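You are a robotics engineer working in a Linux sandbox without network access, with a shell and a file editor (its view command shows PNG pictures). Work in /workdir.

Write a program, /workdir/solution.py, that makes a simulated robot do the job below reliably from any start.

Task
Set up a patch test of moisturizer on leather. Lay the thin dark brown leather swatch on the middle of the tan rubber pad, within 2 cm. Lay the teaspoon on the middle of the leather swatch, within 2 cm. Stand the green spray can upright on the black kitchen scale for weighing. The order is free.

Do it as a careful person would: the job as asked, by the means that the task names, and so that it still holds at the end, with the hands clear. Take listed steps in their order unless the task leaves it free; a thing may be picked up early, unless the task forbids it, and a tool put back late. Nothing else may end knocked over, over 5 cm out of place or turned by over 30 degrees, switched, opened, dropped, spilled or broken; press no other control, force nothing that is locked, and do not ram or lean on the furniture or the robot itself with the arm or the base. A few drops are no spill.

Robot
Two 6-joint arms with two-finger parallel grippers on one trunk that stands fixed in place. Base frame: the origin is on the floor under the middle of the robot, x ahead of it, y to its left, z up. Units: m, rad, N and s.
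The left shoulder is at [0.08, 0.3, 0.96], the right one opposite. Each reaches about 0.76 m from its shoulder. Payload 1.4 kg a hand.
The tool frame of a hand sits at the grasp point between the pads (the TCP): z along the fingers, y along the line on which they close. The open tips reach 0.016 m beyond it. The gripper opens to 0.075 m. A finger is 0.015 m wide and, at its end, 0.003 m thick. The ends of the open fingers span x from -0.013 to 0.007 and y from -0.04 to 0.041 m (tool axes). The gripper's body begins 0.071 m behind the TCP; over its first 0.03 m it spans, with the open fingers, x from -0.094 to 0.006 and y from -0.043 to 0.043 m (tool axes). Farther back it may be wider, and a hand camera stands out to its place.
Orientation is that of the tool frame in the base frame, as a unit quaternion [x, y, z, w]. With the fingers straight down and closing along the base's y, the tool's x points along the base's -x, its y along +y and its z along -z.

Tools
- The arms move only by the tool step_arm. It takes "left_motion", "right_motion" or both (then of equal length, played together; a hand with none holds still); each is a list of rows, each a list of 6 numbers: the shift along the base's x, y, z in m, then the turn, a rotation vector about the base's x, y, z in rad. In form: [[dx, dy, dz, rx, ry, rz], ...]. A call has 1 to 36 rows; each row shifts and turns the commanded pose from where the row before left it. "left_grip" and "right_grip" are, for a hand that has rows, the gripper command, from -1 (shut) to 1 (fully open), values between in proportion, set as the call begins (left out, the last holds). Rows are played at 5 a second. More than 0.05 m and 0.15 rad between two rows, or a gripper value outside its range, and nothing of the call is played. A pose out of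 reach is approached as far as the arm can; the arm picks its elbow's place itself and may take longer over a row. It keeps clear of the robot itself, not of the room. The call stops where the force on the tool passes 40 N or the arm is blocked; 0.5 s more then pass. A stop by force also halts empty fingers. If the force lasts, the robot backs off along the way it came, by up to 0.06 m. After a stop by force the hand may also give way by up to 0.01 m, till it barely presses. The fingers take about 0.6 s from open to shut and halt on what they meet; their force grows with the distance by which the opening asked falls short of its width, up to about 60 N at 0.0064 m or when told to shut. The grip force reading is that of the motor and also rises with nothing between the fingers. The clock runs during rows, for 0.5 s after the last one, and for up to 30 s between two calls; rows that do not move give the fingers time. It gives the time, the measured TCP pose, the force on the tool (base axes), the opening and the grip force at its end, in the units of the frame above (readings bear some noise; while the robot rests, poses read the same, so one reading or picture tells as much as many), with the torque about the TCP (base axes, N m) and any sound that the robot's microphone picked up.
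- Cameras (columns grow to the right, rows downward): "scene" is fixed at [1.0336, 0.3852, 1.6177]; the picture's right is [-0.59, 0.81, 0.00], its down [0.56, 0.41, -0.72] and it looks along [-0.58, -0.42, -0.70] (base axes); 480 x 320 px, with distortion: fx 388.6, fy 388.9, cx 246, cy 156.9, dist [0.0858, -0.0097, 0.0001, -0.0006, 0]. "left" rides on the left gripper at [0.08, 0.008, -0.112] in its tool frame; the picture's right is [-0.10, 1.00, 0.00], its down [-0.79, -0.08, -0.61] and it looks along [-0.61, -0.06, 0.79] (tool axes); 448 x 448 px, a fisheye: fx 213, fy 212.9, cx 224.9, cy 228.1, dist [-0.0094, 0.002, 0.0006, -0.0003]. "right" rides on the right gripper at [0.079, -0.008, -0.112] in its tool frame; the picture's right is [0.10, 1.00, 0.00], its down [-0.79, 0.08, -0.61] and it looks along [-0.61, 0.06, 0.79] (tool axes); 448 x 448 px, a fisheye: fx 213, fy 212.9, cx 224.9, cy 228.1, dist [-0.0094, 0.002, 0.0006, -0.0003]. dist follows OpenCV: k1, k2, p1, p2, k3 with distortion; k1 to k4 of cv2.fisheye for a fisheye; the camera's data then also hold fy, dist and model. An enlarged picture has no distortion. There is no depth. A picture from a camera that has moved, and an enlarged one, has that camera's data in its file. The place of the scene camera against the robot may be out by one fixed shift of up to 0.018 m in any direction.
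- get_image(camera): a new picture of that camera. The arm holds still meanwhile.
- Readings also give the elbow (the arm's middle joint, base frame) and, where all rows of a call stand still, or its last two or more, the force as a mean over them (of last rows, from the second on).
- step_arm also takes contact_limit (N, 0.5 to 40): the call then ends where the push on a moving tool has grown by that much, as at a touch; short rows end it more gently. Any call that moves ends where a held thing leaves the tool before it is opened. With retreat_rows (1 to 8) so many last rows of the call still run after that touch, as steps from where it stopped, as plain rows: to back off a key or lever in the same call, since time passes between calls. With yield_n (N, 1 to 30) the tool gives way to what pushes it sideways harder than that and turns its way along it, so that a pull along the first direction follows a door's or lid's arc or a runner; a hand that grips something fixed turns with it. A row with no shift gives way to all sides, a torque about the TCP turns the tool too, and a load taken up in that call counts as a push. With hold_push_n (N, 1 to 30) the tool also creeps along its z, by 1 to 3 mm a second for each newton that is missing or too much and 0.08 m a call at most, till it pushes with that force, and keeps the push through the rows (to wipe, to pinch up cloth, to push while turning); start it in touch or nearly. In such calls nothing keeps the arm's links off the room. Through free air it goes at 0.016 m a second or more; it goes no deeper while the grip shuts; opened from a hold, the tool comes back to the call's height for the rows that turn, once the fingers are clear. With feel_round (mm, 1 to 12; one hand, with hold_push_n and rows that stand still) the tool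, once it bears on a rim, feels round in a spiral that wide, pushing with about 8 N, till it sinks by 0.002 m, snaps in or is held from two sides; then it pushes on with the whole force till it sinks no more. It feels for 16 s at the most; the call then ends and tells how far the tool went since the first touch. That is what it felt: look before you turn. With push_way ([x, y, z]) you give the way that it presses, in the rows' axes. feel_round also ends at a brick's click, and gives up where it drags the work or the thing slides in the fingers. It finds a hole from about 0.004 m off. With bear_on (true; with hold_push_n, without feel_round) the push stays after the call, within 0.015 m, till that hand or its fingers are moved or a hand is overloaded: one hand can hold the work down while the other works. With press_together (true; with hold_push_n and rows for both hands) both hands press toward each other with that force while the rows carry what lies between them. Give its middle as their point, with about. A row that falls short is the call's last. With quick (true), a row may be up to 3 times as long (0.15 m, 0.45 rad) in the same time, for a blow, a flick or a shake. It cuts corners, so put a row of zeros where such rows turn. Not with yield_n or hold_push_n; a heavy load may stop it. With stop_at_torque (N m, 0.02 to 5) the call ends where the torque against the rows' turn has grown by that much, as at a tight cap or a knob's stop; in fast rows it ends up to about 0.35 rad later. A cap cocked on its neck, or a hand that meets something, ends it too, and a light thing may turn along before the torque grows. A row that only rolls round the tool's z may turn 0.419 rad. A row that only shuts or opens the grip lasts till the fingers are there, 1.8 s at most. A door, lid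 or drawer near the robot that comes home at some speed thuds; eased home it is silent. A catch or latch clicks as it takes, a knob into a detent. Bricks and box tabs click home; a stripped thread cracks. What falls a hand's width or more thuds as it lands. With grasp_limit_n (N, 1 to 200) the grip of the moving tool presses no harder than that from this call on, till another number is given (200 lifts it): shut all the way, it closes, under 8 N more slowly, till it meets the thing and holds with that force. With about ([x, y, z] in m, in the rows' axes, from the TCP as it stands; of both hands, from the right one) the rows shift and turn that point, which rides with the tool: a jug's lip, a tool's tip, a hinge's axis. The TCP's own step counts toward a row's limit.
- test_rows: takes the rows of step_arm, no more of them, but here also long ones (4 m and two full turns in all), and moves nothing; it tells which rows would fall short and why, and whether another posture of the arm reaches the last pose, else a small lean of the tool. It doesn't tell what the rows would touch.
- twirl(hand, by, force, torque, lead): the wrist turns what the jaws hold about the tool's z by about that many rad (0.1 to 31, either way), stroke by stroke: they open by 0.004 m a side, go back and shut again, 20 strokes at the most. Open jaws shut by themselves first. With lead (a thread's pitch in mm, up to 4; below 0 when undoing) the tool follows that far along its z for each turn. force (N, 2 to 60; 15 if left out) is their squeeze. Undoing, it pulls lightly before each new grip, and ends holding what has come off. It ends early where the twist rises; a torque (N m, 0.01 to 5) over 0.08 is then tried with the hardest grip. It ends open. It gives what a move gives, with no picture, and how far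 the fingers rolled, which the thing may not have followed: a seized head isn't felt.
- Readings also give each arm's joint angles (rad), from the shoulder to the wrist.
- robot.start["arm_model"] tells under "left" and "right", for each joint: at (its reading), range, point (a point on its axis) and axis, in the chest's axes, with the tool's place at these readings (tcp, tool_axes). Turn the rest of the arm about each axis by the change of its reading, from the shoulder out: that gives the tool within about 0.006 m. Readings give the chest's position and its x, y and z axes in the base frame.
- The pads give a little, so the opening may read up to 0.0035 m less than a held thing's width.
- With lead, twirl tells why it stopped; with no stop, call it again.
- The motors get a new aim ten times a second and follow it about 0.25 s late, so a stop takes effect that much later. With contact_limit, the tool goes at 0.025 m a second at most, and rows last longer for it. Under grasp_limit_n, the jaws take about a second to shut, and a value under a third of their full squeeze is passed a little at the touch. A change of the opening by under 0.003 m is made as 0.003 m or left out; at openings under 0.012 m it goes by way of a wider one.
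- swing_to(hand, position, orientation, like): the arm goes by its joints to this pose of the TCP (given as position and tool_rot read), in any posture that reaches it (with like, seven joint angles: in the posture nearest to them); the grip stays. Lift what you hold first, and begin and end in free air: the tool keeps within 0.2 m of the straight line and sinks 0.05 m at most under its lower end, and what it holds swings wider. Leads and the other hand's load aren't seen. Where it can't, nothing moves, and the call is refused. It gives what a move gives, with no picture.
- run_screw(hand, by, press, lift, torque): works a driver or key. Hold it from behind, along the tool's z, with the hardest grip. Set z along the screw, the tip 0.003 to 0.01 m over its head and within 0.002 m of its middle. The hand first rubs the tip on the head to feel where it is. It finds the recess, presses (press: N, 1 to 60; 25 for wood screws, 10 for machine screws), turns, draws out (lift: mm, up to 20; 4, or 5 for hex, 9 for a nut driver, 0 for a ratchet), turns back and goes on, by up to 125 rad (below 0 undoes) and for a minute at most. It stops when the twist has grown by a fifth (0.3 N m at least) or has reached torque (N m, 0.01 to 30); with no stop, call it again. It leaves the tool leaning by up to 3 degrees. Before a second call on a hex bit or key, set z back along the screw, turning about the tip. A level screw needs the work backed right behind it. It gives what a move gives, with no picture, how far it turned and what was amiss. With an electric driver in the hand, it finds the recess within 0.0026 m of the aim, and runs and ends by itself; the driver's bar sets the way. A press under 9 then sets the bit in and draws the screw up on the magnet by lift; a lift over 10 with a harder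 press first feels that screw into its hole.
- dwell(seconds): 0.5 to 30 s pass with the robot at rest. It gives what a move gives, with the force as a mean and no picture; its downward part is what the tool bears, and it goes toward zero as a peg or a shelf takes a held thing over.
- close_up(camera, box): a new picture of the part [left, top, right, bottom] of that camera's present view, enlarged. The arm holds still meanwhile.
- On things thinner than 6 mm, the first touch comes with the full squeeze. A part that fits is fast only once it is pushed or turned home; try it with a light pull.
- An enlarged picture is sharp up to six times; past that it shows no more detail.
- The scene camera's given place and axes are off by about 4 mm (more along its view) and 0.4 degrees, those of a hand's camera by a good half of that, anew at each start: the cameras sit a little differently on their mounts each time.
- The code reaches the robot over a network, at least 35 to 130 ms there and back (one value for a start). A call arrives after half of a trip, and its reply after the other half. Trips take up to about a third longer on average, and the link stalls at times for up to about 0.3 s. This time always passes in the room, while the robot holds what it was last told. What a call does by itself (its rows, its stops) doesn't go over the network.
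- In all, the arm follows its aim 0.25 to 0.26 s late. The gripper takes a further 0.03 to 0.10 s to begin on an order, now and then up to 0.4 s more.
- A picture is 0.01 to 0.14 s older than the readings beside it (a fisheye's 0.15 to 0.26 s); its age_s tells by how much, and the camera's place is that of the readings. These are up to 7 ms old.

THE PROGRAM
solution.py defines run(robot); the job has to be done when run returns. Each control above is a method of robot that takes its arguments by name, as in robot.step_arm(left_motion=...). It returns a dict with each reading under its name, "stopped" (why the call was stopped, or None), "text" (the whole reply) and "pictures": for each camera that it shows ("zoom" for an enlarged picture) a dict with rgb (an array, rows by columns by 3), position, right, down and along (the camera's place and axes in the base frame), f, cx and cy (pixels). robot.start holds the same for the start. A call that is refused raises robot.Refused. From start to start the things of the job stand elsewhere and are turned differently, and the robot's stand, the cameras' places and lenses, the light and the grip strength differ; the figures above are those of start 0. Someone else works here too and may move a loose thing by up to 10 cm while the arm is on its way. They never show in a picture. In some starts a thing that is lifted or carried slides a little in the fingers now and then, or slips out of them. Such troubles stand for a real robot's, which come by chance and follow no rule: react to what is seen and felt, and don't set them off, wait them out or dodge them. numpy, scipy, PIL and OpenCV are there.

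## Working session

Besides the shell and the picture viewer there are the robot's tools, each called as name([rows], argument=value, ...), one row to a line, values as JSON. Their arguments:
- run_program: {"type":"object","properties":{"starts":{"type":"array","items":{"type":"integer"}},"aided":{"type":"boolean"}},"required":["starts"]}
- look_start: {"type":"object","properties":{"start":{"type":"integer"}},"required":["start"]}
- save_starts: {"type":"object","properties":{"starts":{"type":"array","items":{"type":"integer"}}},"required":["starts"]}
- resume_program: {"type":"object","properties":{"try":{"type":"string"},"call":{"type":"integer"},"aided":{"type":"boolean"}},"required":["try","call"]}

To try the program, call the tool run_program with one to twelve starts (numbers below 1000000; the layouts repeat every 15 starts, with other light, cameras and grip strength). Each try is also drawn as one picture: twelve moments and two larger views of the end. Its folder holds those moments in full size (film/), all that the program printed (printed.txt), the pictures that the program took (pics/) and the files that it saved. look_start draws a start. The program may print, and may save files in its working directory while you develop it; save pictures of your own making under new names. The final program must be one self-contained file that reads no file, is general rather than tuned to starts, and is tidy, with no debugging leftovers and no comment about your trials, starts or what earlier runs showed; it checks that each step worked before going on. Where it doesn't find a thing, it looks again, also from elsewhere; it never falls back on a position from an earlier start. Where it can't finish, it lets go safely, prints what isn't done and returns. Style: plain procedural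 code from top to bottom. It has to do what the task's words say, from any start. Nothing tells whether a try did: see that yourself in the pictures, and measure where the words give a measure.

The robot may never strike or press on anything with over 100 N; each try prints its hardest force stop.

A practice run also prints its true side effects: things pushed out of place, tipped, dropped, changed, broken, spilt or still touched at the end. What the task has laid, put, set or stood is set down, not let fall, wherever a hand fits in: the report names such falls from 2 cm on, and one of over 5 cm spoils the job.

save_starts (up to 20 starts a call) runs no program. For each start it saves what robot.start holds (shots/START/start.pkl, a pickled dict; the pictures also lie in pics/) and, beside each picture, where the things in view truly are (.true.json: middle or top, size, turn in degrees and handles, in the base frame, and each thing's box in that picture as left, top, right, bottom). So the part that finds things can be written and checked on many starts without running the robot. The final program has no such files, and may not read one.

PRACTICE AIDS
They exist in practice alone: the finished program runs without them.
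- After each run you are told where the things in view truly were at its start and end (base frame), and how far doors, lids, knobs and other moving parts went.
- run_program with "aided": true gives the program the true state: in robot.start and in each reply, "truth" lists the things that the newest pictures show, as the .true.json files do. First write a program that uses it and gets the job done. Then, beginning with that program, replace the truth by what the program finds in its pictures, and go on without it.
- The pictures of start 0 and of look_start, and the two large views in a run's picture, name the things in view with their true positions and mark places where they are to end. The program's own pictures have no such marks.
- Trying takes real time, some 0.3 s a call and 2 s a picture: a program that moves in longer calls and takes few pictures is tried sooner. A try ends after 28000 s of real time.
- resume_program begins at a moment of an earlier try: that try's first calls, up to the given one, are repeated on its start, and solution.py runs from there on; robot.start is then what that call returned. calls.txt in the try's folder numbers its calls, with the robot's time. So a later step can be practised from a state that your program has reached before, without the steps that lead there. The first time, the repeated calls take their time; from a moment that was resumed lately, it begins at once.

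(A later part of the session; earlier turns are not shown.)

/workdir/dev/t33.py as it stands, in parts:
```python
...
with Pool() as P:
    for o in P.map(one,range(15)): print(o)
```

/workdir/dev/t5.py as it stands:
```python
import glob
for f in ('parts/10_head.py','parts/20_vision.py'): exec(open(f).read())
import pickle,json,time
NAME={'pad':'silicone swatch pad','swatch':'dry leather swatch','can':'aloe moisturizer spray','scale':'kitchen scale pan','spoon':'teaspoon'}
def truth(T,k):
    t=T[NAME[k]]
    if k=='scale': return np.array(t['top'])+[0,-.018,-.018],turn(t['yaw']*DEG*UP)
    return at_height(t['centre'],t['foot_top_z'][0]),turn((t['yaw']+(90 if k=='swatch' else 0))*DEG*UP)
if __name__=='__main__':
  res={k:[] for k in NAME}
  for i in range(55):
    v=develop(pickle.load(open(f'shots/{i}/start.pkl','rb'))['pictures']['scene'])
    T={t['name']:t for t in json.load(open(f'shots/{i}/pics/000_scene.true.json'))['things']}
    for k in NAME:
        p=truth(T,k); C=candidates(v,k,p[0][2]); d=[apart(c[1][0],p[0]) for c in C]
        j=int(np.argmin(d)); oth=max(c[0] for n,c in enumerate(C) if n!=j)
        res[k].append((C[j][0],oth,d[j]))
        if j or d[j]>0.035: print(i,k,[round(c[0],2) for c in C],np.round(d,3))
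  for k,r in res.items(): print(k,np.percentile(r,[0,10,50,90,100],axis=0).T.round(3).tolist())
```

```bash
cd /workdir && cat parts/50_find.py
```

```text
# ---------------------------------------------------------------- finding things

# The share of a thing's outline that has to be seen, and the share at which no other place is tried.
ENOUGH = {"pad": 0.45, "scale": 0.45, "swatch": 0.45, "can": 0.55, "spoon": 0.45}
SURE = {"pad": 0.65, "scale": 0.65, "swatch": 0.8, "can": 0.72, "spoon": 0.8}
FLAT = ("swatch", "pad", "scale")
NEARBY = (0.008, 0.008, 0.008, 0, 0, 0.06)
HAND_ERROR = np.array([0.013, 0.013, 0.008, 0.04, 0.04, 0.04])
latest = {}  # each camera's latest whole picture, as it came
missed = []  # places where a hand's camera did not find the spoon that the scene camera saw


def placed(camera, picture):
    """A hand's picture with the camera where the tool is taken to be."""
    if camera == "scene":
        return picture
    twist, place = bias[camera][1], np.array(reading[camera + "_position"])
    return dict(picture, position=tool(camera)[0] + twist @ (picture["position"] - place),
                **{axis: twist @ picture[axis] for axis in ("right", "down", "along")})


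def look(robot, camera, white=None):
    reply = robot.get_image(camera=camera)
    latest[camera] = develop(placed(camera, reply["pictures"][camera]), white)
    return latest[camera]


def close_view(robot, camera, kind, pose, margin=0.03):
    """An enlarged picture of a thing; None where that place is out of the camera's sight."""
    whole = latest[camera]
    pixels = project(whole, SHAPE[kind] @ pose[1].T + pose[0])
    if in_picture(whole, pixels).mean() < 0.4:
        return None
    if camera != "scene":
        return whole
    border = margin * whole["f"] / np.linalg.norm(pose[0] - whole["position"])
    corners = np.clip([pixels.min(0) - border, pixels.max(0) + border], 0, whole["rgb"].shape[1::-1])
    reply = robot.close_up(camera=camera, box=[int(v) for v in corners.ravel()])
    return develop(reply["pictures"]["zoom"], whole["white"])


def ground_under(place, kinds):
    """The height of the table, or of the first of these flat things that lies at a place."""
    for kind in kinds:
        if kind in world and world[kind][0][2] < TABLE + 0.03 and outside(kind, place) < 0:
            return world[kind][0][2] + SHAPE[kind][:, 2].max()
    return TABLE


def surface(kind, pose):
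    """The height of a resting thing's own origin; the mean of both levels where the swatch lies across an edge."""
    if kind == "can":
        middle = pose[0] + 0.09 * lying(pose) * pose[1][:, 2]
        return ground_under(middle, FLAT) + CAN_RADIUS * lying(pose)
    if kind != "swatch":
        return TABLE
    if raised(pose) and ("pot" not in world or apart(pose[0], world["pot"][0]) < (0.035 if kind in fallen else 0.11)):
        return POT_TOP
    z = ground_under(pose[0], FLAT[1:])
    return z + 0.008 * (z == TABLE and "pad" in world and overlap(kind, pose, "pad") > 0.003)


def spoon_resting(pose, eye):
    """The spoon's pose with the end of its handle and its bowl each slid onto the ground, along lines from an eye."""
    feet = []
    for x in (-0.058, 0.046):
        foot = pose[0] + x * pose[1][:, 0]
        slid = [foot + (foot - eye) * (z - foot[2]) / (foot - eye)[2] for z in (PAD_TOP, TABLE)]
        z = ground_under(np.mean(slid, 0), FLAT)
        feet.append(foot + (foot - eye) * (z - foot[2]) / (foot - eye)[2])
    along = (feet[1] - feet[0]) / np.linalg.norm(feet[1] - feet[0])
    return np.mean(feet, 0) + 0.006 * along, turn(np.cross(pose[1][:, 0], along)) @ pose[1]


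def settled(kind, pose):
    """The pose in which a thing would come to rest from this one."""
    if kind == "can" and lying(pose):
        axes = pointing(heading(pose[1][:, 2]), 0)
    else:
        axes = turn(heading(pose[1][:, 0]) * UP)
    if kind == "spoon":
        return spoon_resting((pose[0], axes), pose[0] + 10 * UP)
    return at_height(pose[0], surface(kind, (pose[0], axes))), axes


def resting(view, kind, pose):
    """A fitted pose slid along the line of sight onto what the thing rests on."""
    if kind == "spoon":
        return spoon_resting(pose, view["position"])
    ray = pose[0] + pose[1] @ SHAPE[kind].mean(0) - view["position"]
    return moved(pose, ray * (surface(kind, pose) - pose[0][2]) / ray[2])


def face_scale(view, pose):
    """The scale's pose turned so that its display is at the -y end."""
    strip = np.array([[(x, y, 0.018) for x in np.linspace(-0.025, 0.025, 15) for y in (-0.09, -0.085, -0.08)]])
    poses = [pose, (pose[0], turn(np.pi * UP) @ pose[1])]
    tones = [sample(view["tone"], project(view, strip @ axes.T + place))[0] for place, axes in poses]
    return poses[int(np.argmax([np.mean(tone[:, 0] - 4 * tone[:, 1]) for tone in tones]))]


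def fit_either_way(view, kind, guess, spread):
    """As fit, but where a thing's two ends may be mistaken for each other, it is also tried turned round."""
    found = [fit(view, kind, guess, spread)]
    if kind in ("swatch", "spoon") or kind == "can" and lying(guess):
        place, axes = found[0][0]
        found.append(fit(view, kind, (place + 0.21 * (kind == "can") * axes[:, 2], turn(np.pi * UP) @ axes), spread))
    return max(found, key=lambda pair: pair[1])


def measure(robot, camera, kind, guess):
    """A resting thing's pose from a close view near the guess, and the share of its outline seen."""
    view = close_view(robot, camera, kind, guess)
    if view is None:
        return guess, 0.0
    spread = NEARBY if camera == "scene" else (0.006, 0.006, 0.001, 0, 0, 0.06)
    if kind == "spoon":
        guess, spread = resting(view, kind, guess), np.add(spread, (0, 0, 0, 0.12, 0.12, 0))
    pose, share = fit_either_way(view, kind, guess, spread)
    if kind == "swatch" and not leathery(view, pose):
        share = 0.0
    pose = resting(view, kind, pose)
    if kind == "spoon" and share < SURE[kind] and sum(apart(pose[0], place) < 0.015 for place in missed) > 1:
        share = 0.0
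    return face_scale(view, pose) if kind == "scale" else pose, share


def spoon_guesses(robot, camera):
    """Rough poses of the spoon: from round where it last was, from the whole picture, and from enlarged parts of that."""
    last = [world["spoon"][0]] if "spoon" in world else []
    parts = [world["pad"][0]] if "pad" in world else []
    parts += [np.array([table["edge"] + x, y, TABLE]) for x in (0.08, 0.24) for y in (0.3, 0.5, 0.1, -0.1)]
    for place in last + [None] + parts if camera == "scene" else [None]:
        view = latest[camera] if place is None else close_view(robot, camera, "pad", (place, np.eye(3)), 0.04)
        found = candidates(view, "spoon", TABLE + 0.004, table["edge"], 5 if place is None else 2) if view else []
        yield from (pose for score, pose in found if score > max(0.3 * found[0][0], 0.03))


def guesses(view, kind):
    """Rough poses of a thing from a whole picture, the likeliest first."""
    found = candidates(view, kind, PAD_TOP if kind == "swatch" else TABLE, table["edge"], 2)
    if kind == "swatch":
        found += candidates(view, kind, POT_TOP, table["edge"], 2)
    if kind == "can":
        found += candidates(view, kind, TABLE, table["edge"], 3, upright=True)
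    ranked = []
    for score, pose in found:
        if score > 0.25 * max(pair[0] for pair in found):
            upright = kind == "can" and not lying(pose)
            spread = (0.025, 0.025, 0.005, 0, 0, 0) if upright else (0.007, 0.007, 0.005, 0, 0, 0.06)
            pose, share = fit(view, kind, pose, spread)
            ranked.append((score ** 0.5 * share + (upright or raised(pose)), pose))
    return [pose for worth, pose in sorted(ranked, key=lambda pair: -pair[0])]


def find(robot, camera, kind):
    """A thing's pose by a camera's latest picture: where it last was, else anywhere. None where it is not seen."""
    pose, share = measure(robot, camera, kind, settled(kind, world[kind])) if kind in world else (None, 0.0)
    if share >= SURE[kind]:
        return pose
    to_beat = max(share + 0.1, 0.62 if kind == "spoon" else 0)
    for guess in spoon_guesses(robot, camera) if kind == "spoon" else guesses(latest[camera], kind):
        other = measure(robot, camera, kind, guess)
        if apart(other[0][0], guess[0]) > 0.015:
            other = measure(robot, camera, kind, other[0])
        if other[1] > to_beat:
            pose, share = other
            to_beat = share
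        if share >= SURE[kind]:
            break
    return pose if share >= ENOUGH[kind] else None


def note(kind, pose):
    world[kind] = pose
    if kind == "swatch" and raised(pose) and kind not in fallen:
        world["pot"] = (at_height(pose[0], TABLE), np.eye(3))


def survey(robot):
    """Note where the scene camera sees the things that no hand holds. Gives those that it does not see."""
    view, unseen = look(robot, "scene"), []
    table.setdefault("edge", table_edge(view))
    for kind in SHAPE:
        if kind not in [held[0] for held in load.values()]:
            pose = find(robot, "scene", kind)
            if pose is None:
                unseen.append(kind)
            else:
                note(kind, pose)
    return unseen


def confirm(robot, kind):
    """Raise a setback where a thing is seen to have left its place."""
    pose, share = measure(robot, "scene", kind, world[kind])
    if share < SURE[kind]:
        look(robot, "scene")
        pose = find(robot, "scene", kind)
    if pose is not None and apart(pose[0], world[kind][0]) > 0.008:
        note(kind, pose)
        raise Setback(f"the {kind} has been moved")


def correct_hand(hand, change):
    """The hand's camera sees the things moved by this change: the tool is truly moved the other way."""
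    now = tool(hand)
    true = join(inverse(change), now)
    bias[hand] = (bias[hand][0] + true[0] - now[0], true[1] @ now[1].T @ bias[hand][1])


def landmarks(view, hand, without=None):
    """The known things at rest that a hand's picture should show."""
    held = load[hand][0] if hand in load else None
    return {kind: pose for kind, pose in world.items() if kind in SHAPE and kind not in (held, without)
            and in_picture(view, project(view, SHAPE[kind] @ pose[1].T + pose[0])).mean() > 0.3}


def orient_hand(robot, hand, without=None):
    """Correct where the tool is taken to be, by whatever known things its camera sees."""
    view = look(robot, hand)
    things = landmarks(view, hand, without)
    if things:
        change, shares = fit_together(view, things, view["position"], HAND_ERROR)
        if max(shares.values()) > 0.5:
            correct_hand(hand, change)


def locate_hand(robot, hand, kind, loose=1.0):
    """Correct where the tool is taken to be: by all that its camera sees, then by the thing that it is to work on.

    Later looks from closer by are less loose. They show little of the table, and the hand shades the thing.
    """
    view = look(robot, hand, latest[hand]["white"] if loose < 1 else None)
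    things = landmarks(view, hand)
    if kind not in things:
        raise Setback(f"the {kind} is out of the {hand} hand's sight")
    change, shares = fit_together(view, things, view["position"], loose * HAND_ERROR)
    seen, share = fit(view, kind, join(change, world[kind]), (0.003, 0.003, 0.002, 0.004, 0.004, 0.01))
    if kind == "spoon" and share < SURE[kind]:
        propped, better = fit(view, kind, seen, (0.004, 0.004, 0.003, 0.06, 0.06, 0.07))
        if better > max(share + 0.12, 0.6):
            seen, share, world[kind] = propped, better, join(inverse(change), propped)
    if max(share, shares[kind]) < (0.3 if kind == "swatch" else ENOUGH[kind]) * (1 + loose) / 2:
        if kind == "spoon":
            missed.append(world[kind][0])
        raise Setback(f"the {hand} hand does not see the {kind} where it should be")
    correct_hand(hand, join(seen, inverse(world[kind])))


def between_fingers(hand, seen_from):
    """How far along the tool's y the latest picture, taken at that tool pose, shows the middle between the fingers."""
    view, shifts = latest[hand], np.linspace(-0.005, 0.005, 41)

    def brightness(y):
        points = np.array([[(-0.005, y + shift, z) for z in np.linspace(-0.008, 0.012, 12)] for shift in shifts])
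        return sample(view["tone"], project(view, points @ seen_from[1].T + seen_from[0]))[..., 0].mean(1)

    steps = [brightness(side * (gap(hand) / 2 - 0.001)) - brightness(side * (gap(hand) / 2 + 0.001)) for side in (1, -1)]
    edges = [shifts[step.argmax()] for step in steps if step.max() > 0.2]
    return np.mean(edges) if len(edges) == 2 and np.ptp(edges) < 0.003 else 0.0


def see_load(robot, hand, camera, spread):
    """Measure how the held thing sits in the hand."""
    kind, in_hand = load[hand]
    guess = join(tool(hand), in_hand)
    view = close_view(robot, camera, kind, guess, 0.04) if camera == "scene" else look(robot, hand)
    if view is not None:
        change, shares = fit_together(view, {kind: guess}, tool(hand)[0], spread)
        if shares[kind] >= ENOUGH[kind]:
            load[hand] = (kind, join(inverse(tool(hand)), join(change, guess)))


def hidden(hand, q):
    """The share of the work area that an arm in this posture hides from the scene camera."""
    eye, balls = latest["scene"]["position"], arm_balls(hand, q, OPEN)
    rays = grid(TABLE, 0.04)[5:18, 5:31].reshape(-1, 3) - eye
    rays /= np.linalg.norm(rays, axis=1, keepdims=True)
    beside = np.linalg.norm(np.cross(rays[:, None], balls[:, :3] - eye), axis=-1) - balls[:, 3]
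    return (beside.min(1) < 0.01).mean()


def folded(hand, swing):
    """Joint angles with the hand drawn in and high, turned outward by swing."""
    return np.array([swing if hand == "left" else -swing, -0.35, 1.75, 1.2, 0, 0])


def park(robot, hand):
    """Fold an arm away, where it hides least."""
    blocks = obstacles(hand)
    goal = min((folded(hand, swing) for swing in (0.2, 0.5, 0.8, 1.1, 1.4, -0.2)),
               key=lambda q: hidden(hand, q) + 0.01 * abs(q[0]) + (clearance(arm_balls(hand, q, OPEN), blocks) < 0.05))
    if np.abs(present_joints(hand) - goal).max() > 0.15:
        travel(robot, hand, posture(hand, goal)[0], within=0.03)
    bias[hand] = (bias[hand][0], np.eye(3))


def lookouts(kind):
    """Hands and tool poses from which to look for a thing."""
    if kind != "spoon":
        return [(hand, posture(hand, folded(hand, swing))[0]) for swing in (-0.5, 0.0, 0.5) for hand in BASE]
    poses, places = [], [world[kind][0]] if kind in world else []
    places += [np.array([table["edge"] + x, y, TABLE]) for y in (0.3, 0.5, 0.1, -0.1) for x in (0.08, 0.22)]
    for place in places:
        hand = min(BASE, key=lambda h: apart(BASE[h], place))
        yaw = heading(place - BASE[hand])
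        over = at_height(place - 0.04 * level(yaw), TABLE + 0.13)
        views = [(over, pointing(yaw, pitch * DEG)) for pitch in (60, 50, 40)]
        poses += [(hand, pose) for pose in views if room(hand, [pose], obstacles(hand), OPEN) > 0.015][:1]
    return poses


def search(robot, kind):
    """Look for a thing from several places with the hands' cameras. Tells whether it was found."""
    for hand, lookout in lookouts(kind):
        try:
            travel(robot, hand, lookout, opening=OPEN, within=0.03)
        except Setback:
            continue
        orient_hand(robot, hand, kind)
        look(robot, hand)
        pose = find(robot, hand, kind)
        if pose is not None:
            note(kind, pose)
        park(robot, hand)
        if pose is not None:
            return True
    return False
```

```bash
cd /workdir && cat dev/t36.py; echo ------; cat dev/t35.py; echo ------; cat dev/ed.py; echo -----; cat dev/job.sh; echo ----; cat dev/tail.py
```

```text
import os; os.environ['OMP_NUM_THREADS']='1'; os.environ['OPENBLAS_NUM_THREADS']='1'
import sys,glob,pickle,json,time
for f in sorted(glob.glob('/workdir/parts/*.py')): exec(open(f).read().replace('- 9 * np.hypot(dx, dy)','- W * np.hypot(dx, dy)'))
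exec(open('dev/t5.py').read().split("import pickle,json,time")[1].split("if __name__")[0])
cv2.setNumThreads(1)
from multiprocessing import Pool
def setarm(h,q):
    p=posture(h,q)[0]; reading[h+'_position']=p[0]; reading[h+'_tool_rot']=Rotation.from_matrix(p[1]).as_quat()
def one(i):
    global W
    st=pickle.load(open(f'shots/{i}/start.pkl','rb')); reading.update(st); v=develop(st['pictures']['scene']); latest['scene']=v
    bias.update({h:(np.zeros(3),np.eye(3)) for h in BASE}); load.clear()
    T={t['name']:t for t in json.load(open(f'shots/{i}/pics/000_scene.true.json'))['things']}
    world.clear(); out=[]; table['edge']=table_edge(v)
    for k in NAME: note(k,truth(T,k))
    world['swatch']=(at_height(world['pad'][0],PAD_TOP),world['swatch'][1])
    for h in BASE: setarm(h,folded(h,0.5))
    for W in (9,15,25):
        hand,hold=plan_can_grip(); start=moved(join(world['can'],hold),0.04*UP); ih=inverse(hold)
        end=plan_can_standing(hand,ih,start)[1]; pose=join(end,ih if 0 else hold); q=joints(hand,pose); B=obstacles(hand,('can','scale','table'))
        cl=min(clearance(arm_balls(hand,joints(hand,p),OPEN),B) for p in [pose,over_scale(hand,pose),backed(pose,0.06,0.02)])
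        out.append(f"W{W} off {np.round((end[0]-scale_pan())[:2]*1e3)} clear {cl*1e3:3.0f} slack {slack(q)*1e3:3.0f} pitch {-np.arcsin(pose[1][2,2])/DEG:2.0f}")
    return f"{i:2d} "+' | '.join(out)
with Pool() as P:
    for o in P.map(one,[0,9,1,3,12,10,11,7,8]): print(o)
------
import sys,glob,re,numpy as np
rows=[]
for r in sys.argv[1:]:
  for d in sorted(glob.glob(f'runs/{r}_*')):
    L=open(d+'/log.txt').read(); s=int(d.split('start')[1])
    g=lambda k:np.array(eval(re.findall(r'TRUE %s (\[.*?\])'%k,L)[-1]))
    c,p=g('can'),g('scale'); rows.append((s%15,s,p[:2],np.round((c-p)[:2]*1e3),round(np.hypot(*(c-p)[:2])*1e3),round(np.hypot(p[0]-.06,p[1]+.3),3)))
for r in sorted(rows,key=lambda r:r[-1]): print(*r)
------
def sub(f,a,b,n=1):
    s=open(f).read(); assert s.count(a)>=1,(f,a); open(f,'w').write(s.replace(a,b) if n==0 else s.replace(a,b,n))
def cut(f,a,b,new):
    s=open(f).read(); i=s.index(a); j=s.index(b,i) if b else len(s); open(f,'w').write(s[:i]+new+s[j:])
H,V,A,P,F,S=['/workdir/parts/'+n for n in ('10_head.py','20_vision.py','30_arm.py','40_plan.py','50_find.py','60_steps.py')]
-----
#!/bin/bash
# job.sh RUN n-th job, max lines, kinds whose truth is shown
awk -v k=$2 '/^JOB/{n++} n==k' /workdir/runs/$1/log.txt | grep -v "survey>\|park>\|confirm>" | awk -v t="${4:-can}" '!/TRUE/ || $2 ~ t' | sed 's/ z=[0-9.]*//; s/ t[0-9.]* / /; s/take_[a-z]*>//; s/stand_can>//; s/lay_[a-z]*>//; s/; the commanded.*//' | cut -c1-${5:-135} | head -${3:-60}
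----

# ---- development logging ----
import sys as _sys, pickle as _pickle, traceback as _tb
_LOG=open('log.txt','w'); _FITS=[]; _T={}
_NAME={'pad':'silicone swatch pad','swatch':'dry leather swatch','can':'aloe moisturizer spray','scale':'kitchen scale pan','spoon':'teaspoon','pot':'cotton bud pot'}
def _log(*a): _LOG.write(' '.join(str(x) for x in a)+'\n'); _LOG.flush()
def _mm(v): return '['+' '.join(f'{x*1e3:.0f}' for x in v)+']'
def _who():
    n=[f.name for f in _tb.extract_stack()[:-2] if not f.name.startswith(('_','<')) and f.name not in('run','play','fit','dropping','do_step','bring','carry')]
    return '>'.join(n[-3:])
_fit0=fit_together
def fit_together(view,things,pivot,spread):
    c,s=_fit0(view,things,pivot,spread); cam={'fisheye':'hand','radial':'scene',None:'zoom'}[view.get('model')]
    if cam!='scene':
        p=c[0]+c[1]@pivot
        _log(f'  fit#{len(_FITS)} {cam} {_who()}',*[f'{k}={q:.2f}' for k,q in s.items()],f'at {_mm(p)} d={_mm(p-pivot)} rot={np.round(turn_between(np.eye(3),c[1])/DEG,1)}')
        _FITS.append(dict(view={k:v for k,v in view.items() if k!='tone'},things=dict(things),pivot=pivot,spread=spread,change=c,shares=s,who=_who()))
    return c,s
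_bf0=between_fingers
def between_fingers(h,p):
    r=_bf0(h,p); _log('  between',round(r*1e3,1)); return r
class _R:
    def __init__(s,r):
        s._r=r; s.start=dict(r.start); s.Refused=r.Refused; s.n=0
        if 'scene' not in s.start.get('pictures',{}): s.start['pictures']=r.get_image(camera='scene')['pictures']
        s.rng=np.random.default_rng(int(s.start['pictures']['scene']['rgb'].sum())+_CFG.get('seed',0)); s.drop=list(_CFG.get('drop',()))
    def dropping(s,f,k):
        h=[h for h in BASE if h+'_motion' in k][0]
        if h in load and load[h][0]=='can' and 'topple' in s.drop and _who().endswith('travel'):
            s.drop.remove('topple'); a=heading(tool(h)[1][:,2])+s.rng.uniform(-1.2,1.2); w=np.cross(UP,level(a))*0.12; _log('TOPPLE',a)
            f(**{h+'_motion':[[*map(float,level(a)*0.012-0.004*UP),*map(float,w)]]*3}); f(**{h+'_motion':[[0]*6]*4,h+'_grip':1})
            f(**{h+'_motion':[[*map(float,-level(a)*0.01+0.025*UP),0,0,0]]*4})
            r=f(**{h+'_motion':[[0]*6]*4,h+'_grip':-1}); r['stopped']='test drop'; return r
        if h in load and load[h][0] in s.drop and _who().endswith('travel') and len(k[h+'_motion'])>6:
            kind=load[h][0]; s.drop.remove(kind); rows=k[h+'_motion']; n=1+int(s.rng.uniform(*_CFG.get('when',(0,1)))*(len(rows)-4))
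            f(**{h+'_motion':rows[:n]}); _log('DROP',kind,n,len(rows))
            f(**{h+'_motion':rows[n:n+2],h+'_grip':2*(gap(h)+{'can':0.004,'swatch':0.07,'spoon':0.008}[kind])/OPEN-1})
            r=f(**{h+'_motion':[[0]*6]*4,h+'_grip':-1}); r['stopped']='test drop'; return r
        return f(**k)
    def __getattr__(s,n):
        f=getattr(s._r,n)
        def _g(**k):
            r=s.dropping(f,k) if n=='step_arm' else f(**k); s.n+=1
            if n=='step_arm':
                for h in BASE:
                    if h+'_motion' in k:
                        m=np.array(k[h+'_motion']); ex=[l for l in r['text'].split('\n') if not l.startswith(('left_','right_','chest','clock')) and 'allow a turn' not in l]
                        _log(f"c{s.n} t{r['clock']} {_who()} {h[0]} n{len(m)} d={_mm(m.sum(0)[:3])} p={_mm(np.array(r[h+'_position'])+bias[h][0])} z={r[h+'_position'][2]:.4f} F={r.get(h+'_mean force',r[h+'_wrist_force'])} gap={r[h+'_finger_gap']}/{r[h+'_finger_force']}",r['stopped'] or '',*ex)
            for t in r.get('truth') or []:
                for kk,nn in _NAME.items():
                    if t['name']==nn:
                        v=(t.get('centre',t.get('top')),t.get('yaw'),t.get('tilt'),t.get('foot_top_z'))
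                        if _T.get(kk)!=v: _T[kk]=v; _log('    TRUE',kk,*v)
            return r
        return _g
_run0=run
_job0=do_step
class _End(BaseException): pass
def do_step(robot,kind):
    _log('JOB',kind,{k:_mm(v[0]) for k,v in world.items()})
    if kind in _CFG.get('stop',()): raise _End()
    _job0(robot,kind)
def print(*a): _log('PRINT',*a); _sys.stdout.write(' '.join(map(str,a))[:150]+'\n')
def run(robot):
    for k in _CFG.get('skip',()): PLACE.pop(k)
    try: _run0(_R(robot))
    except _End: pass
    except Exception:
        _log(_tb.format_exc()); _sys.stdout.write(_tb.format_exc()[-300:])
    finally:
        _log('bias',{h:(_mm(b[0])) for h,b in bias.items()})
        _pickle.dump(_FITS,open('fits.pkl','wb'))
```

```bash
cd /workdir && cat parts/20_vision.py; ls runs | tail -30; ls runs/028_start200
```

```text
# ---------------------------------------------------------------- pictures

def project(view, points):
    """Pixels (column, row) at which a picture shows points of the base frame."""
    d = (np.asarray(points, float) - view["position"]) @ np.array([view["right"], view["down"], view["along"]]).T
    side = np.maximum(np.hypot(d[..., 0], d[..., 1]), 1e-9)
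    if view.get("model") == "fisheye":
        r = np.arctan2(side, d[..., 2])
    else:
        r = np.minimum(side / np.maximum(d[..., 2], 1e-6), 20.0 if view.get("model") is None else 2.0)
    k = view.get("dist", (0, 0))
    r = r * (1 + k[0] * r ** 2 + k[1] * r ** 4) / side
    return np.stack([view["cx"] + view["f"] * r * d[..., 0],
                     view["cy"] + view.get("fy", view["f"]) * r * d[..., 1]], -1)


def in_picture(view, pixels):
    rows, columns = view["rgb"].shape[:2]
    inside = (pixels > 2).all(-1) & (pixels < [columns - 3, rows - 3]).all(-1)
    if view.get("model") == "fisheye":
        inside &= np.hypot(pixels[..., 0] - view["cx"], pixels[..., 1] - view["cy"]) < 1.03 * view["f"]
    return inside


def sample(image, pixels):
    return cv2.remap(image, pixels.astype(np.float32), None, cv2.INTER_LINEAR, borderMode=cv2.BORDER_REPLICATE)


def grid(z, step):
    """Points that cover the work area at one height."""
    x, y = np.meshgrid(np.arange(0.15, 1.05, step), np.arange(-0.7, 0.7, step), indexing="ij")
    return np.dstack([x, y, np.full_like(x, z)])


def develop(picture, white=None):
    """A picture with its tones, measured against the table top's (white)."""
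    light = np.log(cv2.GaussianBlur(picture["rgb"].astype(np.float32), (0, 0), 0.8) + 6)
    tone = np.dstack([light[..., 1], light[..., 0] - light[..., 1], light[..., 1] - light[..., 2]])
    if white is None:
        pixels = project(picture, grid(TABLE, 0.005)[56:140, 50:230])
        pixels = np.unique((pixels[in_picture(picture, pixels)] // 2 * 2).astype(int), axis=0)
        pixels = pixels[picture["rgb"][pixels[:, 1], pixels[:, 0]].max(-1) < 245]
        seen = tone[pixels[:, 1], pixels[:, 0]] if len(pixels) > 200 else tone.reshape(-1, 3)
        seen = seen[seen[:, 0] >= np.percentile(seen[:, 0], 40)]
        white = np.median(seen[seen[:, 1] <= np.percentile(seen[:, 1], 20) + 0.12], axis=0)
    tone = tone - white
    tone[..., 1:] *= np.clip((255 - picture["rgb"].max(-1, keepdims=True)) / 12, 0, 1)
    return dict(picture, white=white, tone=tone)


def likeness(view, kind):
    """For each pixel, from 0 to 1, how much it looks like a part of that thing."""
    return np.max([np.exp(-0.5 * (((view["tone"] - mean) / spread) ** 2).sum(-1))
                   for mean, spread in np.float32(TONE[kind])], 0)


def outline(view, kind, pose, count=120):
    """Points along a thing's outline in a picture, and the outward directions there."""
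    points = SHAPE[kind] @ pose[1].T + pose[0]
    rays = points - view["position"]
    rays /= np.linalg.norm(rays, axis=1, keepdims=True)
    order = np.arange(len(points))
    if kind != "spoon":
        frame = np.linalg.svd(rays.mean(0)[None])[2]
        flat = rays @ frame[1:].T / np.maximum(np.abs(rays @ frame[0]), 0.05)[:, None]
        order = ConvexHull(flat, qhull_options="QJ").vertices
    order = np.append(order, order[0])
    way = np.append(0, np.cumsum(np.linalg.norm(np.diff(rays[order], axis=0), axis=1)))
    stops = np.linspace(0, way[-1], count, endpoint=False)
    rim = np.stack([np.interp(stops, way, points[order, k]) for k in range(3)], 1)
    pixels = project(view, rim)
    tangent = np.roll(pixels, -1, 0) - np.roll(pixels, 1, 0)
    outward = tangent[:, ::-1] * [1, -1] / (np.linalg.norm(tangent, axis=1, keepdims=True) + 1e-9)
    return rim, outward * np.sign(np.sum(outward * (pixels - pixels.mean(0))))


def edge_strength(view, kind, like, pixels, outward, span):
    """From 0 to 1: how well the picture shows that thing's border at these pixels."""
    step = sample(view["tone"], pixels - span * outward) - sample(view["tone"], pixels + span * outward)
    step = np.linalg.norm(step * np.float32([1, 3, 3]), axis=-1)
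    if kind == "spoon":
        near, far = (sample(view["tone"], pixels + (s * span + 2) * outward)[..., 0] for s in (1, 3))
        weight = 1 / (1 + np.abs(near - far) / 0.25)
    else:
        inner, outer = (sample(like, pixels + s * (span + 1.5) * outward) for s in (-1, 1))
        weight = (0.15 + 0.85 * np.sqrt(inner)) * (1 - 0.6 * outer)
    return step / (step + 0.15) * weight * in_picture(view, pixels)


def spoon_range(view, points):
    """Whether points are near enough to the camera for a spoon to be made out there."""
    return np.linalg.norm(points - view["position"], axis=-1) < (0.33 if view.get("model") == "fisheye" else 3)


def stands_out(view, pose):
    """From 0 to 1: how well a spoon fits here, with all parts of its rim on sharp edges and no brown within."""
    rim, outward = outline(view, "spoon", pose)
    millimetre = max(1.0, 0.001 * view["f"] / np.linalg.norm(pose[0] - view["position"]))
    across = project(view, rim)[:, None] + millimetre * np.arange(-1.5, 6.1, 0.5)[:, None] * outward[:, None]
    tone = sample(view["tone"], across) * [1, 2, 2]
    tone = (tone + np.roll(tone, 1, 0) + np.roll(tone, -1, 0)) / 3
    steps = np.linalg.norm(tone[:, 2:] - tone[:, :-2], axis=-1)
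    clear = np.clip(steps[:, :5].max(1) / (steps[:, 8:].max(1) + 0.02) - 0.8, 0.03, 1)
    rimmed = np.prod([part.mean() for part in np.split(clear, (19, 38, 49, 60, 71, 82, 101))]) ** (1 / 8)
    inside = {"tone": sample(view["tone"], project(view, np.linspace(rim[1:60], rim[:60:-1], 7)[1:-1]))}
    brown = np.maximum(likeness(inside, "pad"), likeness(inside, "swatch")).mean()
    return rimmed * min(1.25 * (1 - brown), 1) * spoon_range(view, pose[0])


def leathery(view, pose):
    """Whether the inside of the swatch's outline at this pose looks more like the swatch than like the pad."""
    rim = outline(view, "swatch", pose)[0] - pose[0]
    inside = {"tone": sample(view["tone"], project(view, pose[0] + np.linspace(0.7 * rim, 0.9 * rim, 3)))}
    return likeness(inside, "swatch").mean() > likeness(inside, "pad").mean()


def fit_together(view, things, pivot, spread):
    """Lay the outlines of things on a picture, by one shift and one turn about a pivot, each within its spread.

    Gives that move as a pose, and for each thing the share of its outline that lies on clear edges.
    """
    spread, like = np.array(spread, float), {kind: likeness(view, kind) for kind in things if kind in TONE}

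    def change(x):
        axes = turn(x[3:] * spread[3:])
        return pivot + x[:3] * spread[:3] - axes @ pivot, axes

    def shown(rim, xs):
        points = (rim - pivot) @ turn(xs[:, 3:] * spread[3:]).transpose(0, 2, 1)
        return project(view, points + (pivot + xs[:, :3] * spread[:3])[:, None])

    def edges(kind, x, reach):
        """Along an outline: how far off the nearest edge is, how clear it is, and how x moves the outline."""
        rim, outward = outline(view, kind, join(change(x), things[kind]))
        pixels = shown((rim - change(x)[0]) @ change(x)[1], x + np.vstack([np.zeros(6), 0.01 * np.eye(6)]))
        steps = np.linspace(-reach, reach, 41)
        strength = edge_strength(view, kind, like.get(kind), pixels[0][:, None] + steps[:, None] * outward[:, None],
                                 outward[:, None], 1.0)
        crest = np.maximum(strength - 0.85 * strength.max(1, keepdims=True), 0)
        crest *= np.abs(steps - steps[strength.argmax(1), None]) < 2
        return (crest @ steps / (crest.sum(1) + 1e-9), np.minimum(strength.max(1) / 0.3, 1) ** 2,
                np.sum((pixels[1:] - pixels[0]) * outward, -1).T / 0.01, in_picture(view, pixels[0]))

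    def ranked(trials):
        scores = -0.003 * (trials ** 2).sum(1)
        for kind, pose in things.items():
            rim, outward = outline(view, kind, pose, int(80 / len(things) ** 0.5))
            scores += edge_strength(view, kind, like.get(kind), shown(rim, trials), outward, 2.5).mean(1)
        return trials[np.argsort(-scores)]

    trials, starts = np.random.default_rng(0).normal(size=(6000, 6)), 6
    nearer = ranked(trials)
    if list(things) == ["spoon"]:
        nearer, starts = ranked(np.array([ranked(x + 0.3 * trials[:200])[0] for x in nearer[:40]])), 12
    slack = [[max(1.2, 0.0015 * len(things) ** 0.5 * view["f"] / np.linalg.norm(pose[0] - view["position"]))]
             for pose in things.values()]
    best = (-1.0, np.zeros(6), np.zeros(len(things)))
    for x in nearer[:starts]:
        for reach in (4, 4, 3, 3, 2, 2) if list(things) == ["spoon"] else (12, 9, 6, 4, 3, 3):
            miss, clear, slope, inside = map(np.concatenate, zip(*(edges(kind, x, reach) for kind in things)))
            step = np.zeros(6)
            for _ in range(4):
                weight = 0.2 * clear / (1 + ((miss - slope @ step) / (0.5 + reach / 4)) ** 2)
                step = np.linalg.solve(slope.T * weight @ slope + np.eye(6), slope.T @ (weight * miss) - x)
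            x = x + step
        on_edge = clear.reshape(len(things), -1) * (np.abs(miss - slope @ step).reshape(len(things), -1) < slack)
        shares = on_edge.mean(1) / np.maximum(inside.reshape(len(things), -1).mean(1), 0.75)
        if "spoon" in things:
            shares[list(things).index("spoon")] = stands_out(view, join(change(x), things["spoon"]))
        if shares.sum() - 0.004 * x @ x > best[0] and np.abs(x).max() < 5:
            best = (shares.sum() - 0.004 * x @ x, x, shares)
    return change(best[1]), dict(zip(things, map(float, best[2])))


def fit(view, kind, guess, spread):
    """A thing's pose in a picture, near a guess, and the share of its outline that is seen."""
    change, shares = fit_together(view, {kind: guess}, guess[0], spread)
    return join(change, guess), shares[kind]


def from_above(view, image, places):
    pixels = project(view, places)
    return sample(image, pixels) * in_picture(view, pixels)


def table_edge(view):
    """The x of the table's near edge: the farthest line along y across which the brightness steps."""
    places = grid(TABLE, 0.005)[:70, 70:220]
    light, seen = from_above(view, view["tone"][..., 0], places), in_picture(view, project(view, places))
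    steps = np.sort(np.abs(light[2:] - light[:-2]) * (seen[2:] & seen[:-2]), axis=1)[:, -70]
    return places[np.flatnonzero(steps >= min(0.3 * steps.max(), 0.12))[-1], 0, 0]


def odd_one_out(view, places, step):
    """For each place, from 0 to 1: how much the picture differs there from the ground round it."""
    fine = cv2.resize(places, None, fx=2, fy=2)
    pixels = project(view, fine)
    seen = sample(view["rgb"], pixels)
    ground = cv2.medianBlur(seen, int(0.018 / step) * 2 + 1)
    to_tone = np.float32([[0, 1.5, 0], [1, -1.5, 1.5], [0, 0, -1.5]])
    change = np.log((seen + np.float32(6)) / (ground + np.float32(6))) @ to_tone
    odd = (1 - np.exp(-(change ** 2).sum(-1) / 0.15 ** 2)) * (in_picture(view, pixels) & spoon_range(view, fine))
    return cv2.resize(odd, places.shape[1::-1], interpolation=cv2.INTER_AREA)


def footprint_scores(view, kind, places, step):
    """For each place and a number of yaws: how well a lying thing and the ground round it match the picture."""
    points = SHAPE[kind]
    if kind == "can":
        foot, axes = lying_can(np.zeros(3), 0)
        points = points @ axes.T + foot
    places = places + 0.7 * points[:, 2].max() * UP
    if kind == "spoon":
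        like = odd_one_out(view, places, step)
        known = np.max([likeness(view, k) for k in ("table", "pad", "swatch", "scale")], 0)
        ground = from_above(view, 0.3 + 0.7 * known, places) * (1 - like)
    else:
        like = from_above(view, likeness(view, kind), places)
        ground = from_above(view, likeness(view, "table") if kind == "scale" else 1 - likeness(view, kind), places)
    parts = [points[points[:, 0] * s > 0.02 * s] for s in (1, -1)] if kind == "spoon" else [points]
    yaws = np.arange(0, 360, 5) * DEG if kind == "spoon" else np.arange(0, 180, 10) * DEG
    size, scores = int((np.linalg.norm(points[:, :2], axis=1).max() + 0.03) / step), []
    for yaw in yaws:
        bodies = np.zeros((len(parts), 2 * size + 1, 2 * size + 1), np.uint8)
        for body, part in zip(bodies, parts):
            corners = ((part @ turn(yaw * UP).T)[:, 1::-1] / step + size) * 16
            cv2.fillConvexPoly(body, cv2.convexHull(corners.astype(np.int32)), 1, shift=4)
        away = cv2.distanceTransform(1 - bodies.max(0), cv2.DIST_L2, 3) * step
        ring = (away > 0.006) & (away < 0.025)
        filled = [cv2.filter2D(like, -1, np.float32(body / body.sum())) for body in bodies]
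        scores.append(np.prod(filled, 0) * cv2.filter2D(ground, -1, np.float32(ring / ring.sum())) ** 2)
    return np.array(scores), yaws


def column_scores(view, places):
    """For each place: how well an upright can there matches the picture."""
    like = likeness(view, "can")
    across = np.cross(places - view["position"], UP)
    across /= np.linalg.norm(across, axis=-1, keepdims=True) + 1e-9
    inside, left, right = (np.mean([from_above(view, like, places + z * UP + side * across)
                                    for z in np.arange(-0.01, 0.235, 0.02)], 0) for side in (0, 0.038, -0.038))
    beyond = np.mean([from_above(view, like, places + z * UP) for z in (-0.08, -0.06, 0.27, 0.29)], 0)
    return (inside - (left + right) / 2 - 0.3 * beyond)[None], [0.0]


def candidates(view, kind, z, edge, count, upright=False):
    """The likeliest poses of a thing that rests at height z, with their scores, from a whole picture."""
    step = 0.0025 if kind == "spoon" else 0.005
    places = grid(z, step)
    scores, yaws = column_scores(view, places) if upright else footprint_scores(view, kind, places, step)
    best, found = scores.max(0) * (places[..., 0] > edge + 0.01), []
    for _ in range(count):
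        i, j = np.unravel_index(best.argmax(), best.shape)
        place, yaw = places[i, j], yaws[scores[:, i, j].argmax()]
        pose = lying_can(place, yaw) if kind == "can" and not upright else (place, turn(yaw * UP))
        found.append((float(best[i, j]), pose))
        best[np.linalg.norm(places - place, axis=-1) < 0.07] = -1
    return found
027_start106
027_start107
027_start108
027_start109
027_start110
027_start111
028_start200
028_start201
028_start202
028_start203
028_start204
028_start205
028_start206
028_start207
028_start208
028_start209
028_start210
028_start211
029_start302
029_start303
029_start304
029_start305
029_start307
029_start308
029_start309
029_start313
029_start320
029_start322
029_start335
029_start350
calls.txt
film
film.png
pics
printed.txt
solution.py
```

```bash
cd /workdir && python3 - <<'E'
s=open('dev/t36.py').read()
s=s.replace("'- 9 * np.hypot(dx, dy)','- W * np.hypot(dx, dy)'","'- 14 * np.hypot(dx, dy) ** 2','- 14 * np.hypot(dx, dy) ** 2 - W*max(np.hypot(dx,dy)-0.04,0)'").replace("for W in (9,15,25)","for W in (0,1,3)").replace("[0,9,1,3,12,10,11,7,8]","range(15)")
open('dev/t36.py','w').write(s)
E
time python3 dev/t36.py; python3 dev/t35.py 027 029
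```

```text
 0 W0 off [-16. -16.] clear  28 slack   8 pitch  4 | W1 off [-16. -16.] clear  28 slack   8 pitch  4 | W3 off [-16. -16.] clear  28 slack   8 pitch  4
 1 W0 off [-24. -16.] clear  20 slack   8 pitch  4 | W1 off [-24. -16.] clear  20 slack   8 pitch  4 | W3 off [-24. -16.] clear  20 slack   8 pitch  4
 2 W0 off [0. 0.] clear  29 slack  68 pitch 16 | W1 off [0. 0.] clear  29 slack  68 pitch 16 | W3 off [0. 0.] clear  29 slack  68 pitch 16
 3 W0 off [ -8. -16.] clear  18 slack   6 pitch  4 | W1 off [ -8. -16.] clear  18 slack   6 pitch  4 | W3 off [ -8. -16.] clear  18 slack   6 pitch  4
 4 W0 off [0. 0.] clear  35 slack  58 pitch 16 | W1 off [0. 0.] clear  35 slack  58 pitch 16 | W3 off [0. 0.] clear  35 slack  58 pitch 16
 5 W0 off [0. 0.] clear  31 slack  76 pitch 16 | W1 off [0. 0.] clear  31 slack  76 pitch 16 | W3 off [0. 0.] clear  31 slack  76 pitch 16
 6 W0 off [0. 0.] clear  28 slack  58 pitch  4 | W1 off [0. 0.] clear  28 slack  58 pitch  4 | W3 off [0. 0.] clear  28 slack  58 pitch  4
 7 W0 off [-48.   0.] clear  26 slack   8 pitch  8 | W1 off [-32.   0.] clear  26 slack  10 pitch -0 | W3 off [-32.   0.] clear  26 slack  10 pitch -0
 8 W0 off [-40. -16.] clear  26 slack  12 pitch -0 | W1 off [-40. -16.] clear  26 slack  12 pitch -0 | W3 off [-32. -16.] clear  31 slack   4 pitch -0
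 9 W0 off [-8.  0.] clear  26 slack  12 pitch  4 | W1 off [-8.  0.] clear  26 slack  12 pitch  4 | W3 off [-8.  0.] clear  26 slack  12 pitch  4
10 W0 off [-16. -32.] clear  31 slack   7 pitch  4 | W1 off [-16. -32.] clear  31 slack   7 pitch  4 | W3 off [-16. -32.] clear  31 slack   7 pitch  4
11 W0 off [-16. -16.] clear  17 slack   7 pitch -0 | W1 off [-16. -16.] clear  17 slack   7 pitch -0 | W3 off [-16. -16.] clear  17 slack   7 pitch -0
12 W0 off [-16. -16.] clear  18 slack   5 pitch  4 | W1 off [-16. -16.] clear  18 slack   5 pitch  4 | W3 off [-16. -16.] clear  18 slack   5 pitch  4
13 W0 off [0. 0.] clear  30 slack  48 pitch 16 | W1 off [0. 0.] clear  30 slack  48 pitch 16 | W3 off [0. 0.] clear  30 slack  48 pitch 16
14 W0 off [0. 0.] clear  43 slack  77 pitch 16 | W1 off [0. 0.] clear  43 slack  77 pitch 16 | W3 off [0. 0.] clear  43 slack  77 pitch 16
14 104 [ 0.68  -0.231] [16. -8.] 18 0.624
5 110 [ 0.646 -0.082] [ 2. -1.] 2 0.625
5 305 [ 0.646 -0.082] [12. -1.] 12 0.625
5 320 [ 0.646 -0.082] [ 0. -6.] 6 0.625
5 335 [ 0.646 -0.082] [14. -8.] 16 0.625
5 350 [ 0.646 -0.082] [ 3. -4.] 5 0.625
2 107 [ 0.68  -0.135] [4. 0.] 4 0.642
2 302 [ 0.68  -0.135] [-3. -1.] 3 0.642
4 109 [ 0.68  -0.105] [ 6. -2.] 6 0.65
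4 304 [ 0.68  -0.105] [-3. -5.] 6 0.65
13 103 [ 0.68  -0.065] [ 8. -5.] 9 0.663
13 313 [ 0.68  -0.065] [15.  4.] 16 0.663
6 111 [ 0.714 -0.082] [ 2. -5.] 5 0.689
0 105 [ 0.744 -0.032] [ -8. -18.] 20 0.735
9 309 [0.73  0.011] [ -8. -23.] 24 0.739
1 106 [ 0.782 -0.132] [-19. -34.] 39 0.741
3 108 [ 0.751 -0.032] [-23. -19.] 30 0.741
3 303 [ 0.751 -0.032] [-17. -21.] 27 0.741
12 102 [ 0.761 -0.032] [-15. -43.] 46 0.75
10 100 [ 0.764 -0.032] [-13. -36.] 38 0.753
11 101 [ 0.796 -0.132] [-35. -36.] 50 0.755
7 307 [ 0.83  -0.186] [-33. -12.] 35 0.778
7 322 [ 0.83  -0.186] [-49.  -4.] 49 0.778
8 308 [ 0.83  -0.163] [-45. -38.] 59 0.782
real	0m51.662s
user	1m34.293s
sys	0m0.084s
```

```bash
cd /workdir && grep -c JOB runs/029_start307/log.txt; dev/job.sh 029_start307 3 200 spoon 150 | sed -n '/lower/,$p' | tail -50
```

```text
4
c97 lower r n2 d=[2 0 -8] p=[774 -200 1097] F=[-6.1, -0.7, -2.6] gap=0.051/60.2 
c98 lower r n2 d=[3 1 -8] p=[776 -198 1089] F=[2.5, 0.0, 0.1] gap=0.051/60.1 
c99 lower r n2 d=[3 0 -8] p=[779 -197 1082] F=[1.6, -0.7, -0.4] gap=0.051/59.9 
c100 lower r n2 d=[3 -0 -8] p=[781 -197 1076] F=[0.3, -0.2, 0.3] gap=0.051/59.8 
c101 lower r n2 d=[3 0 -8] p=[784 -197 1067] F=[-0.8, -0.3, -0.6] gap=0.051/59.8 
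c102 lower r n2 d=[2 0 -4] p=[785 -197 1063] F=[-2.3, -0.5, -0.4] gap=0.051/60.3 
c103 lower r n2 d=[2 0 -4] p=[789 -197 1054] F=[-0.1, -0.2, -1.6] gap=0.051/60.0 
c104 lower r n2 d=[-0 0 -4] p=[792 -196 1054] F=[9.5, 0.5, 0.6] gap=0.051/59.9 
c105 lower r n2 d=[-2 -0 -4] p=[791 -196 1054] F=[10.5, 1.4, 1.8] gap=0.051/59.8 
c106 lower r n2 d=[-1 -0 -4] p=[790 -196 1054] F=[9.3, 2.2, 1.0] gap=0.051/59.7 
c108 let_go r n3 d=[0 0 0] p=[790 -196 1055] F=[7.75, 1.52, 0.74] gap=0.0749/0.1 
c109 let_go>withdraw>move r n7 d=[-65 -0 24] p=[725 -196 1085] F=[7.1, 0.7, 1.4] gap=0.0749/0.1 
  fit#57 zoom find>measure>fit_either_way pad=0.99 at [544 -79 907] d=[-4 -6 -7] rot=[0. 0. 0.]
  fit#58 zoom find>measure>fit_either_way scale=0.70 at [829 -218 911] d=[-1 -5 -3] rot=[ 0.   0.  -0.1]
  fit#59 zoom find>measure>fit_either_way swatch=0.93 at [545 -77 920] d=[-4 -6 -6] rot=[ 0.   0.  -0.2]
  fit#60 zoom find>measure>fit_either_way swatch=0.87 at [543 -80 917] d=[-2 -4 -3] rot=[ 0.   0.  -1.1]
  fit#61 zoom find>measure>fit_either_way can=0.91 at [798 -196 935] d=[-0 -2 3] rot=[0.  0.  0.6]
  fit#62 zoom find>measure>fit_either_way spoon=1.00 at [561 147 912] d=[-1 -1 -2] rot=[ 2.3 -0.1  0.1]
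  fit#63 zoom find>measure>fit_either_way spoon=0.44 at [562 147 912] d=[1 -0 -1] rot=[ 4.6 -6.7 -0.7]
```

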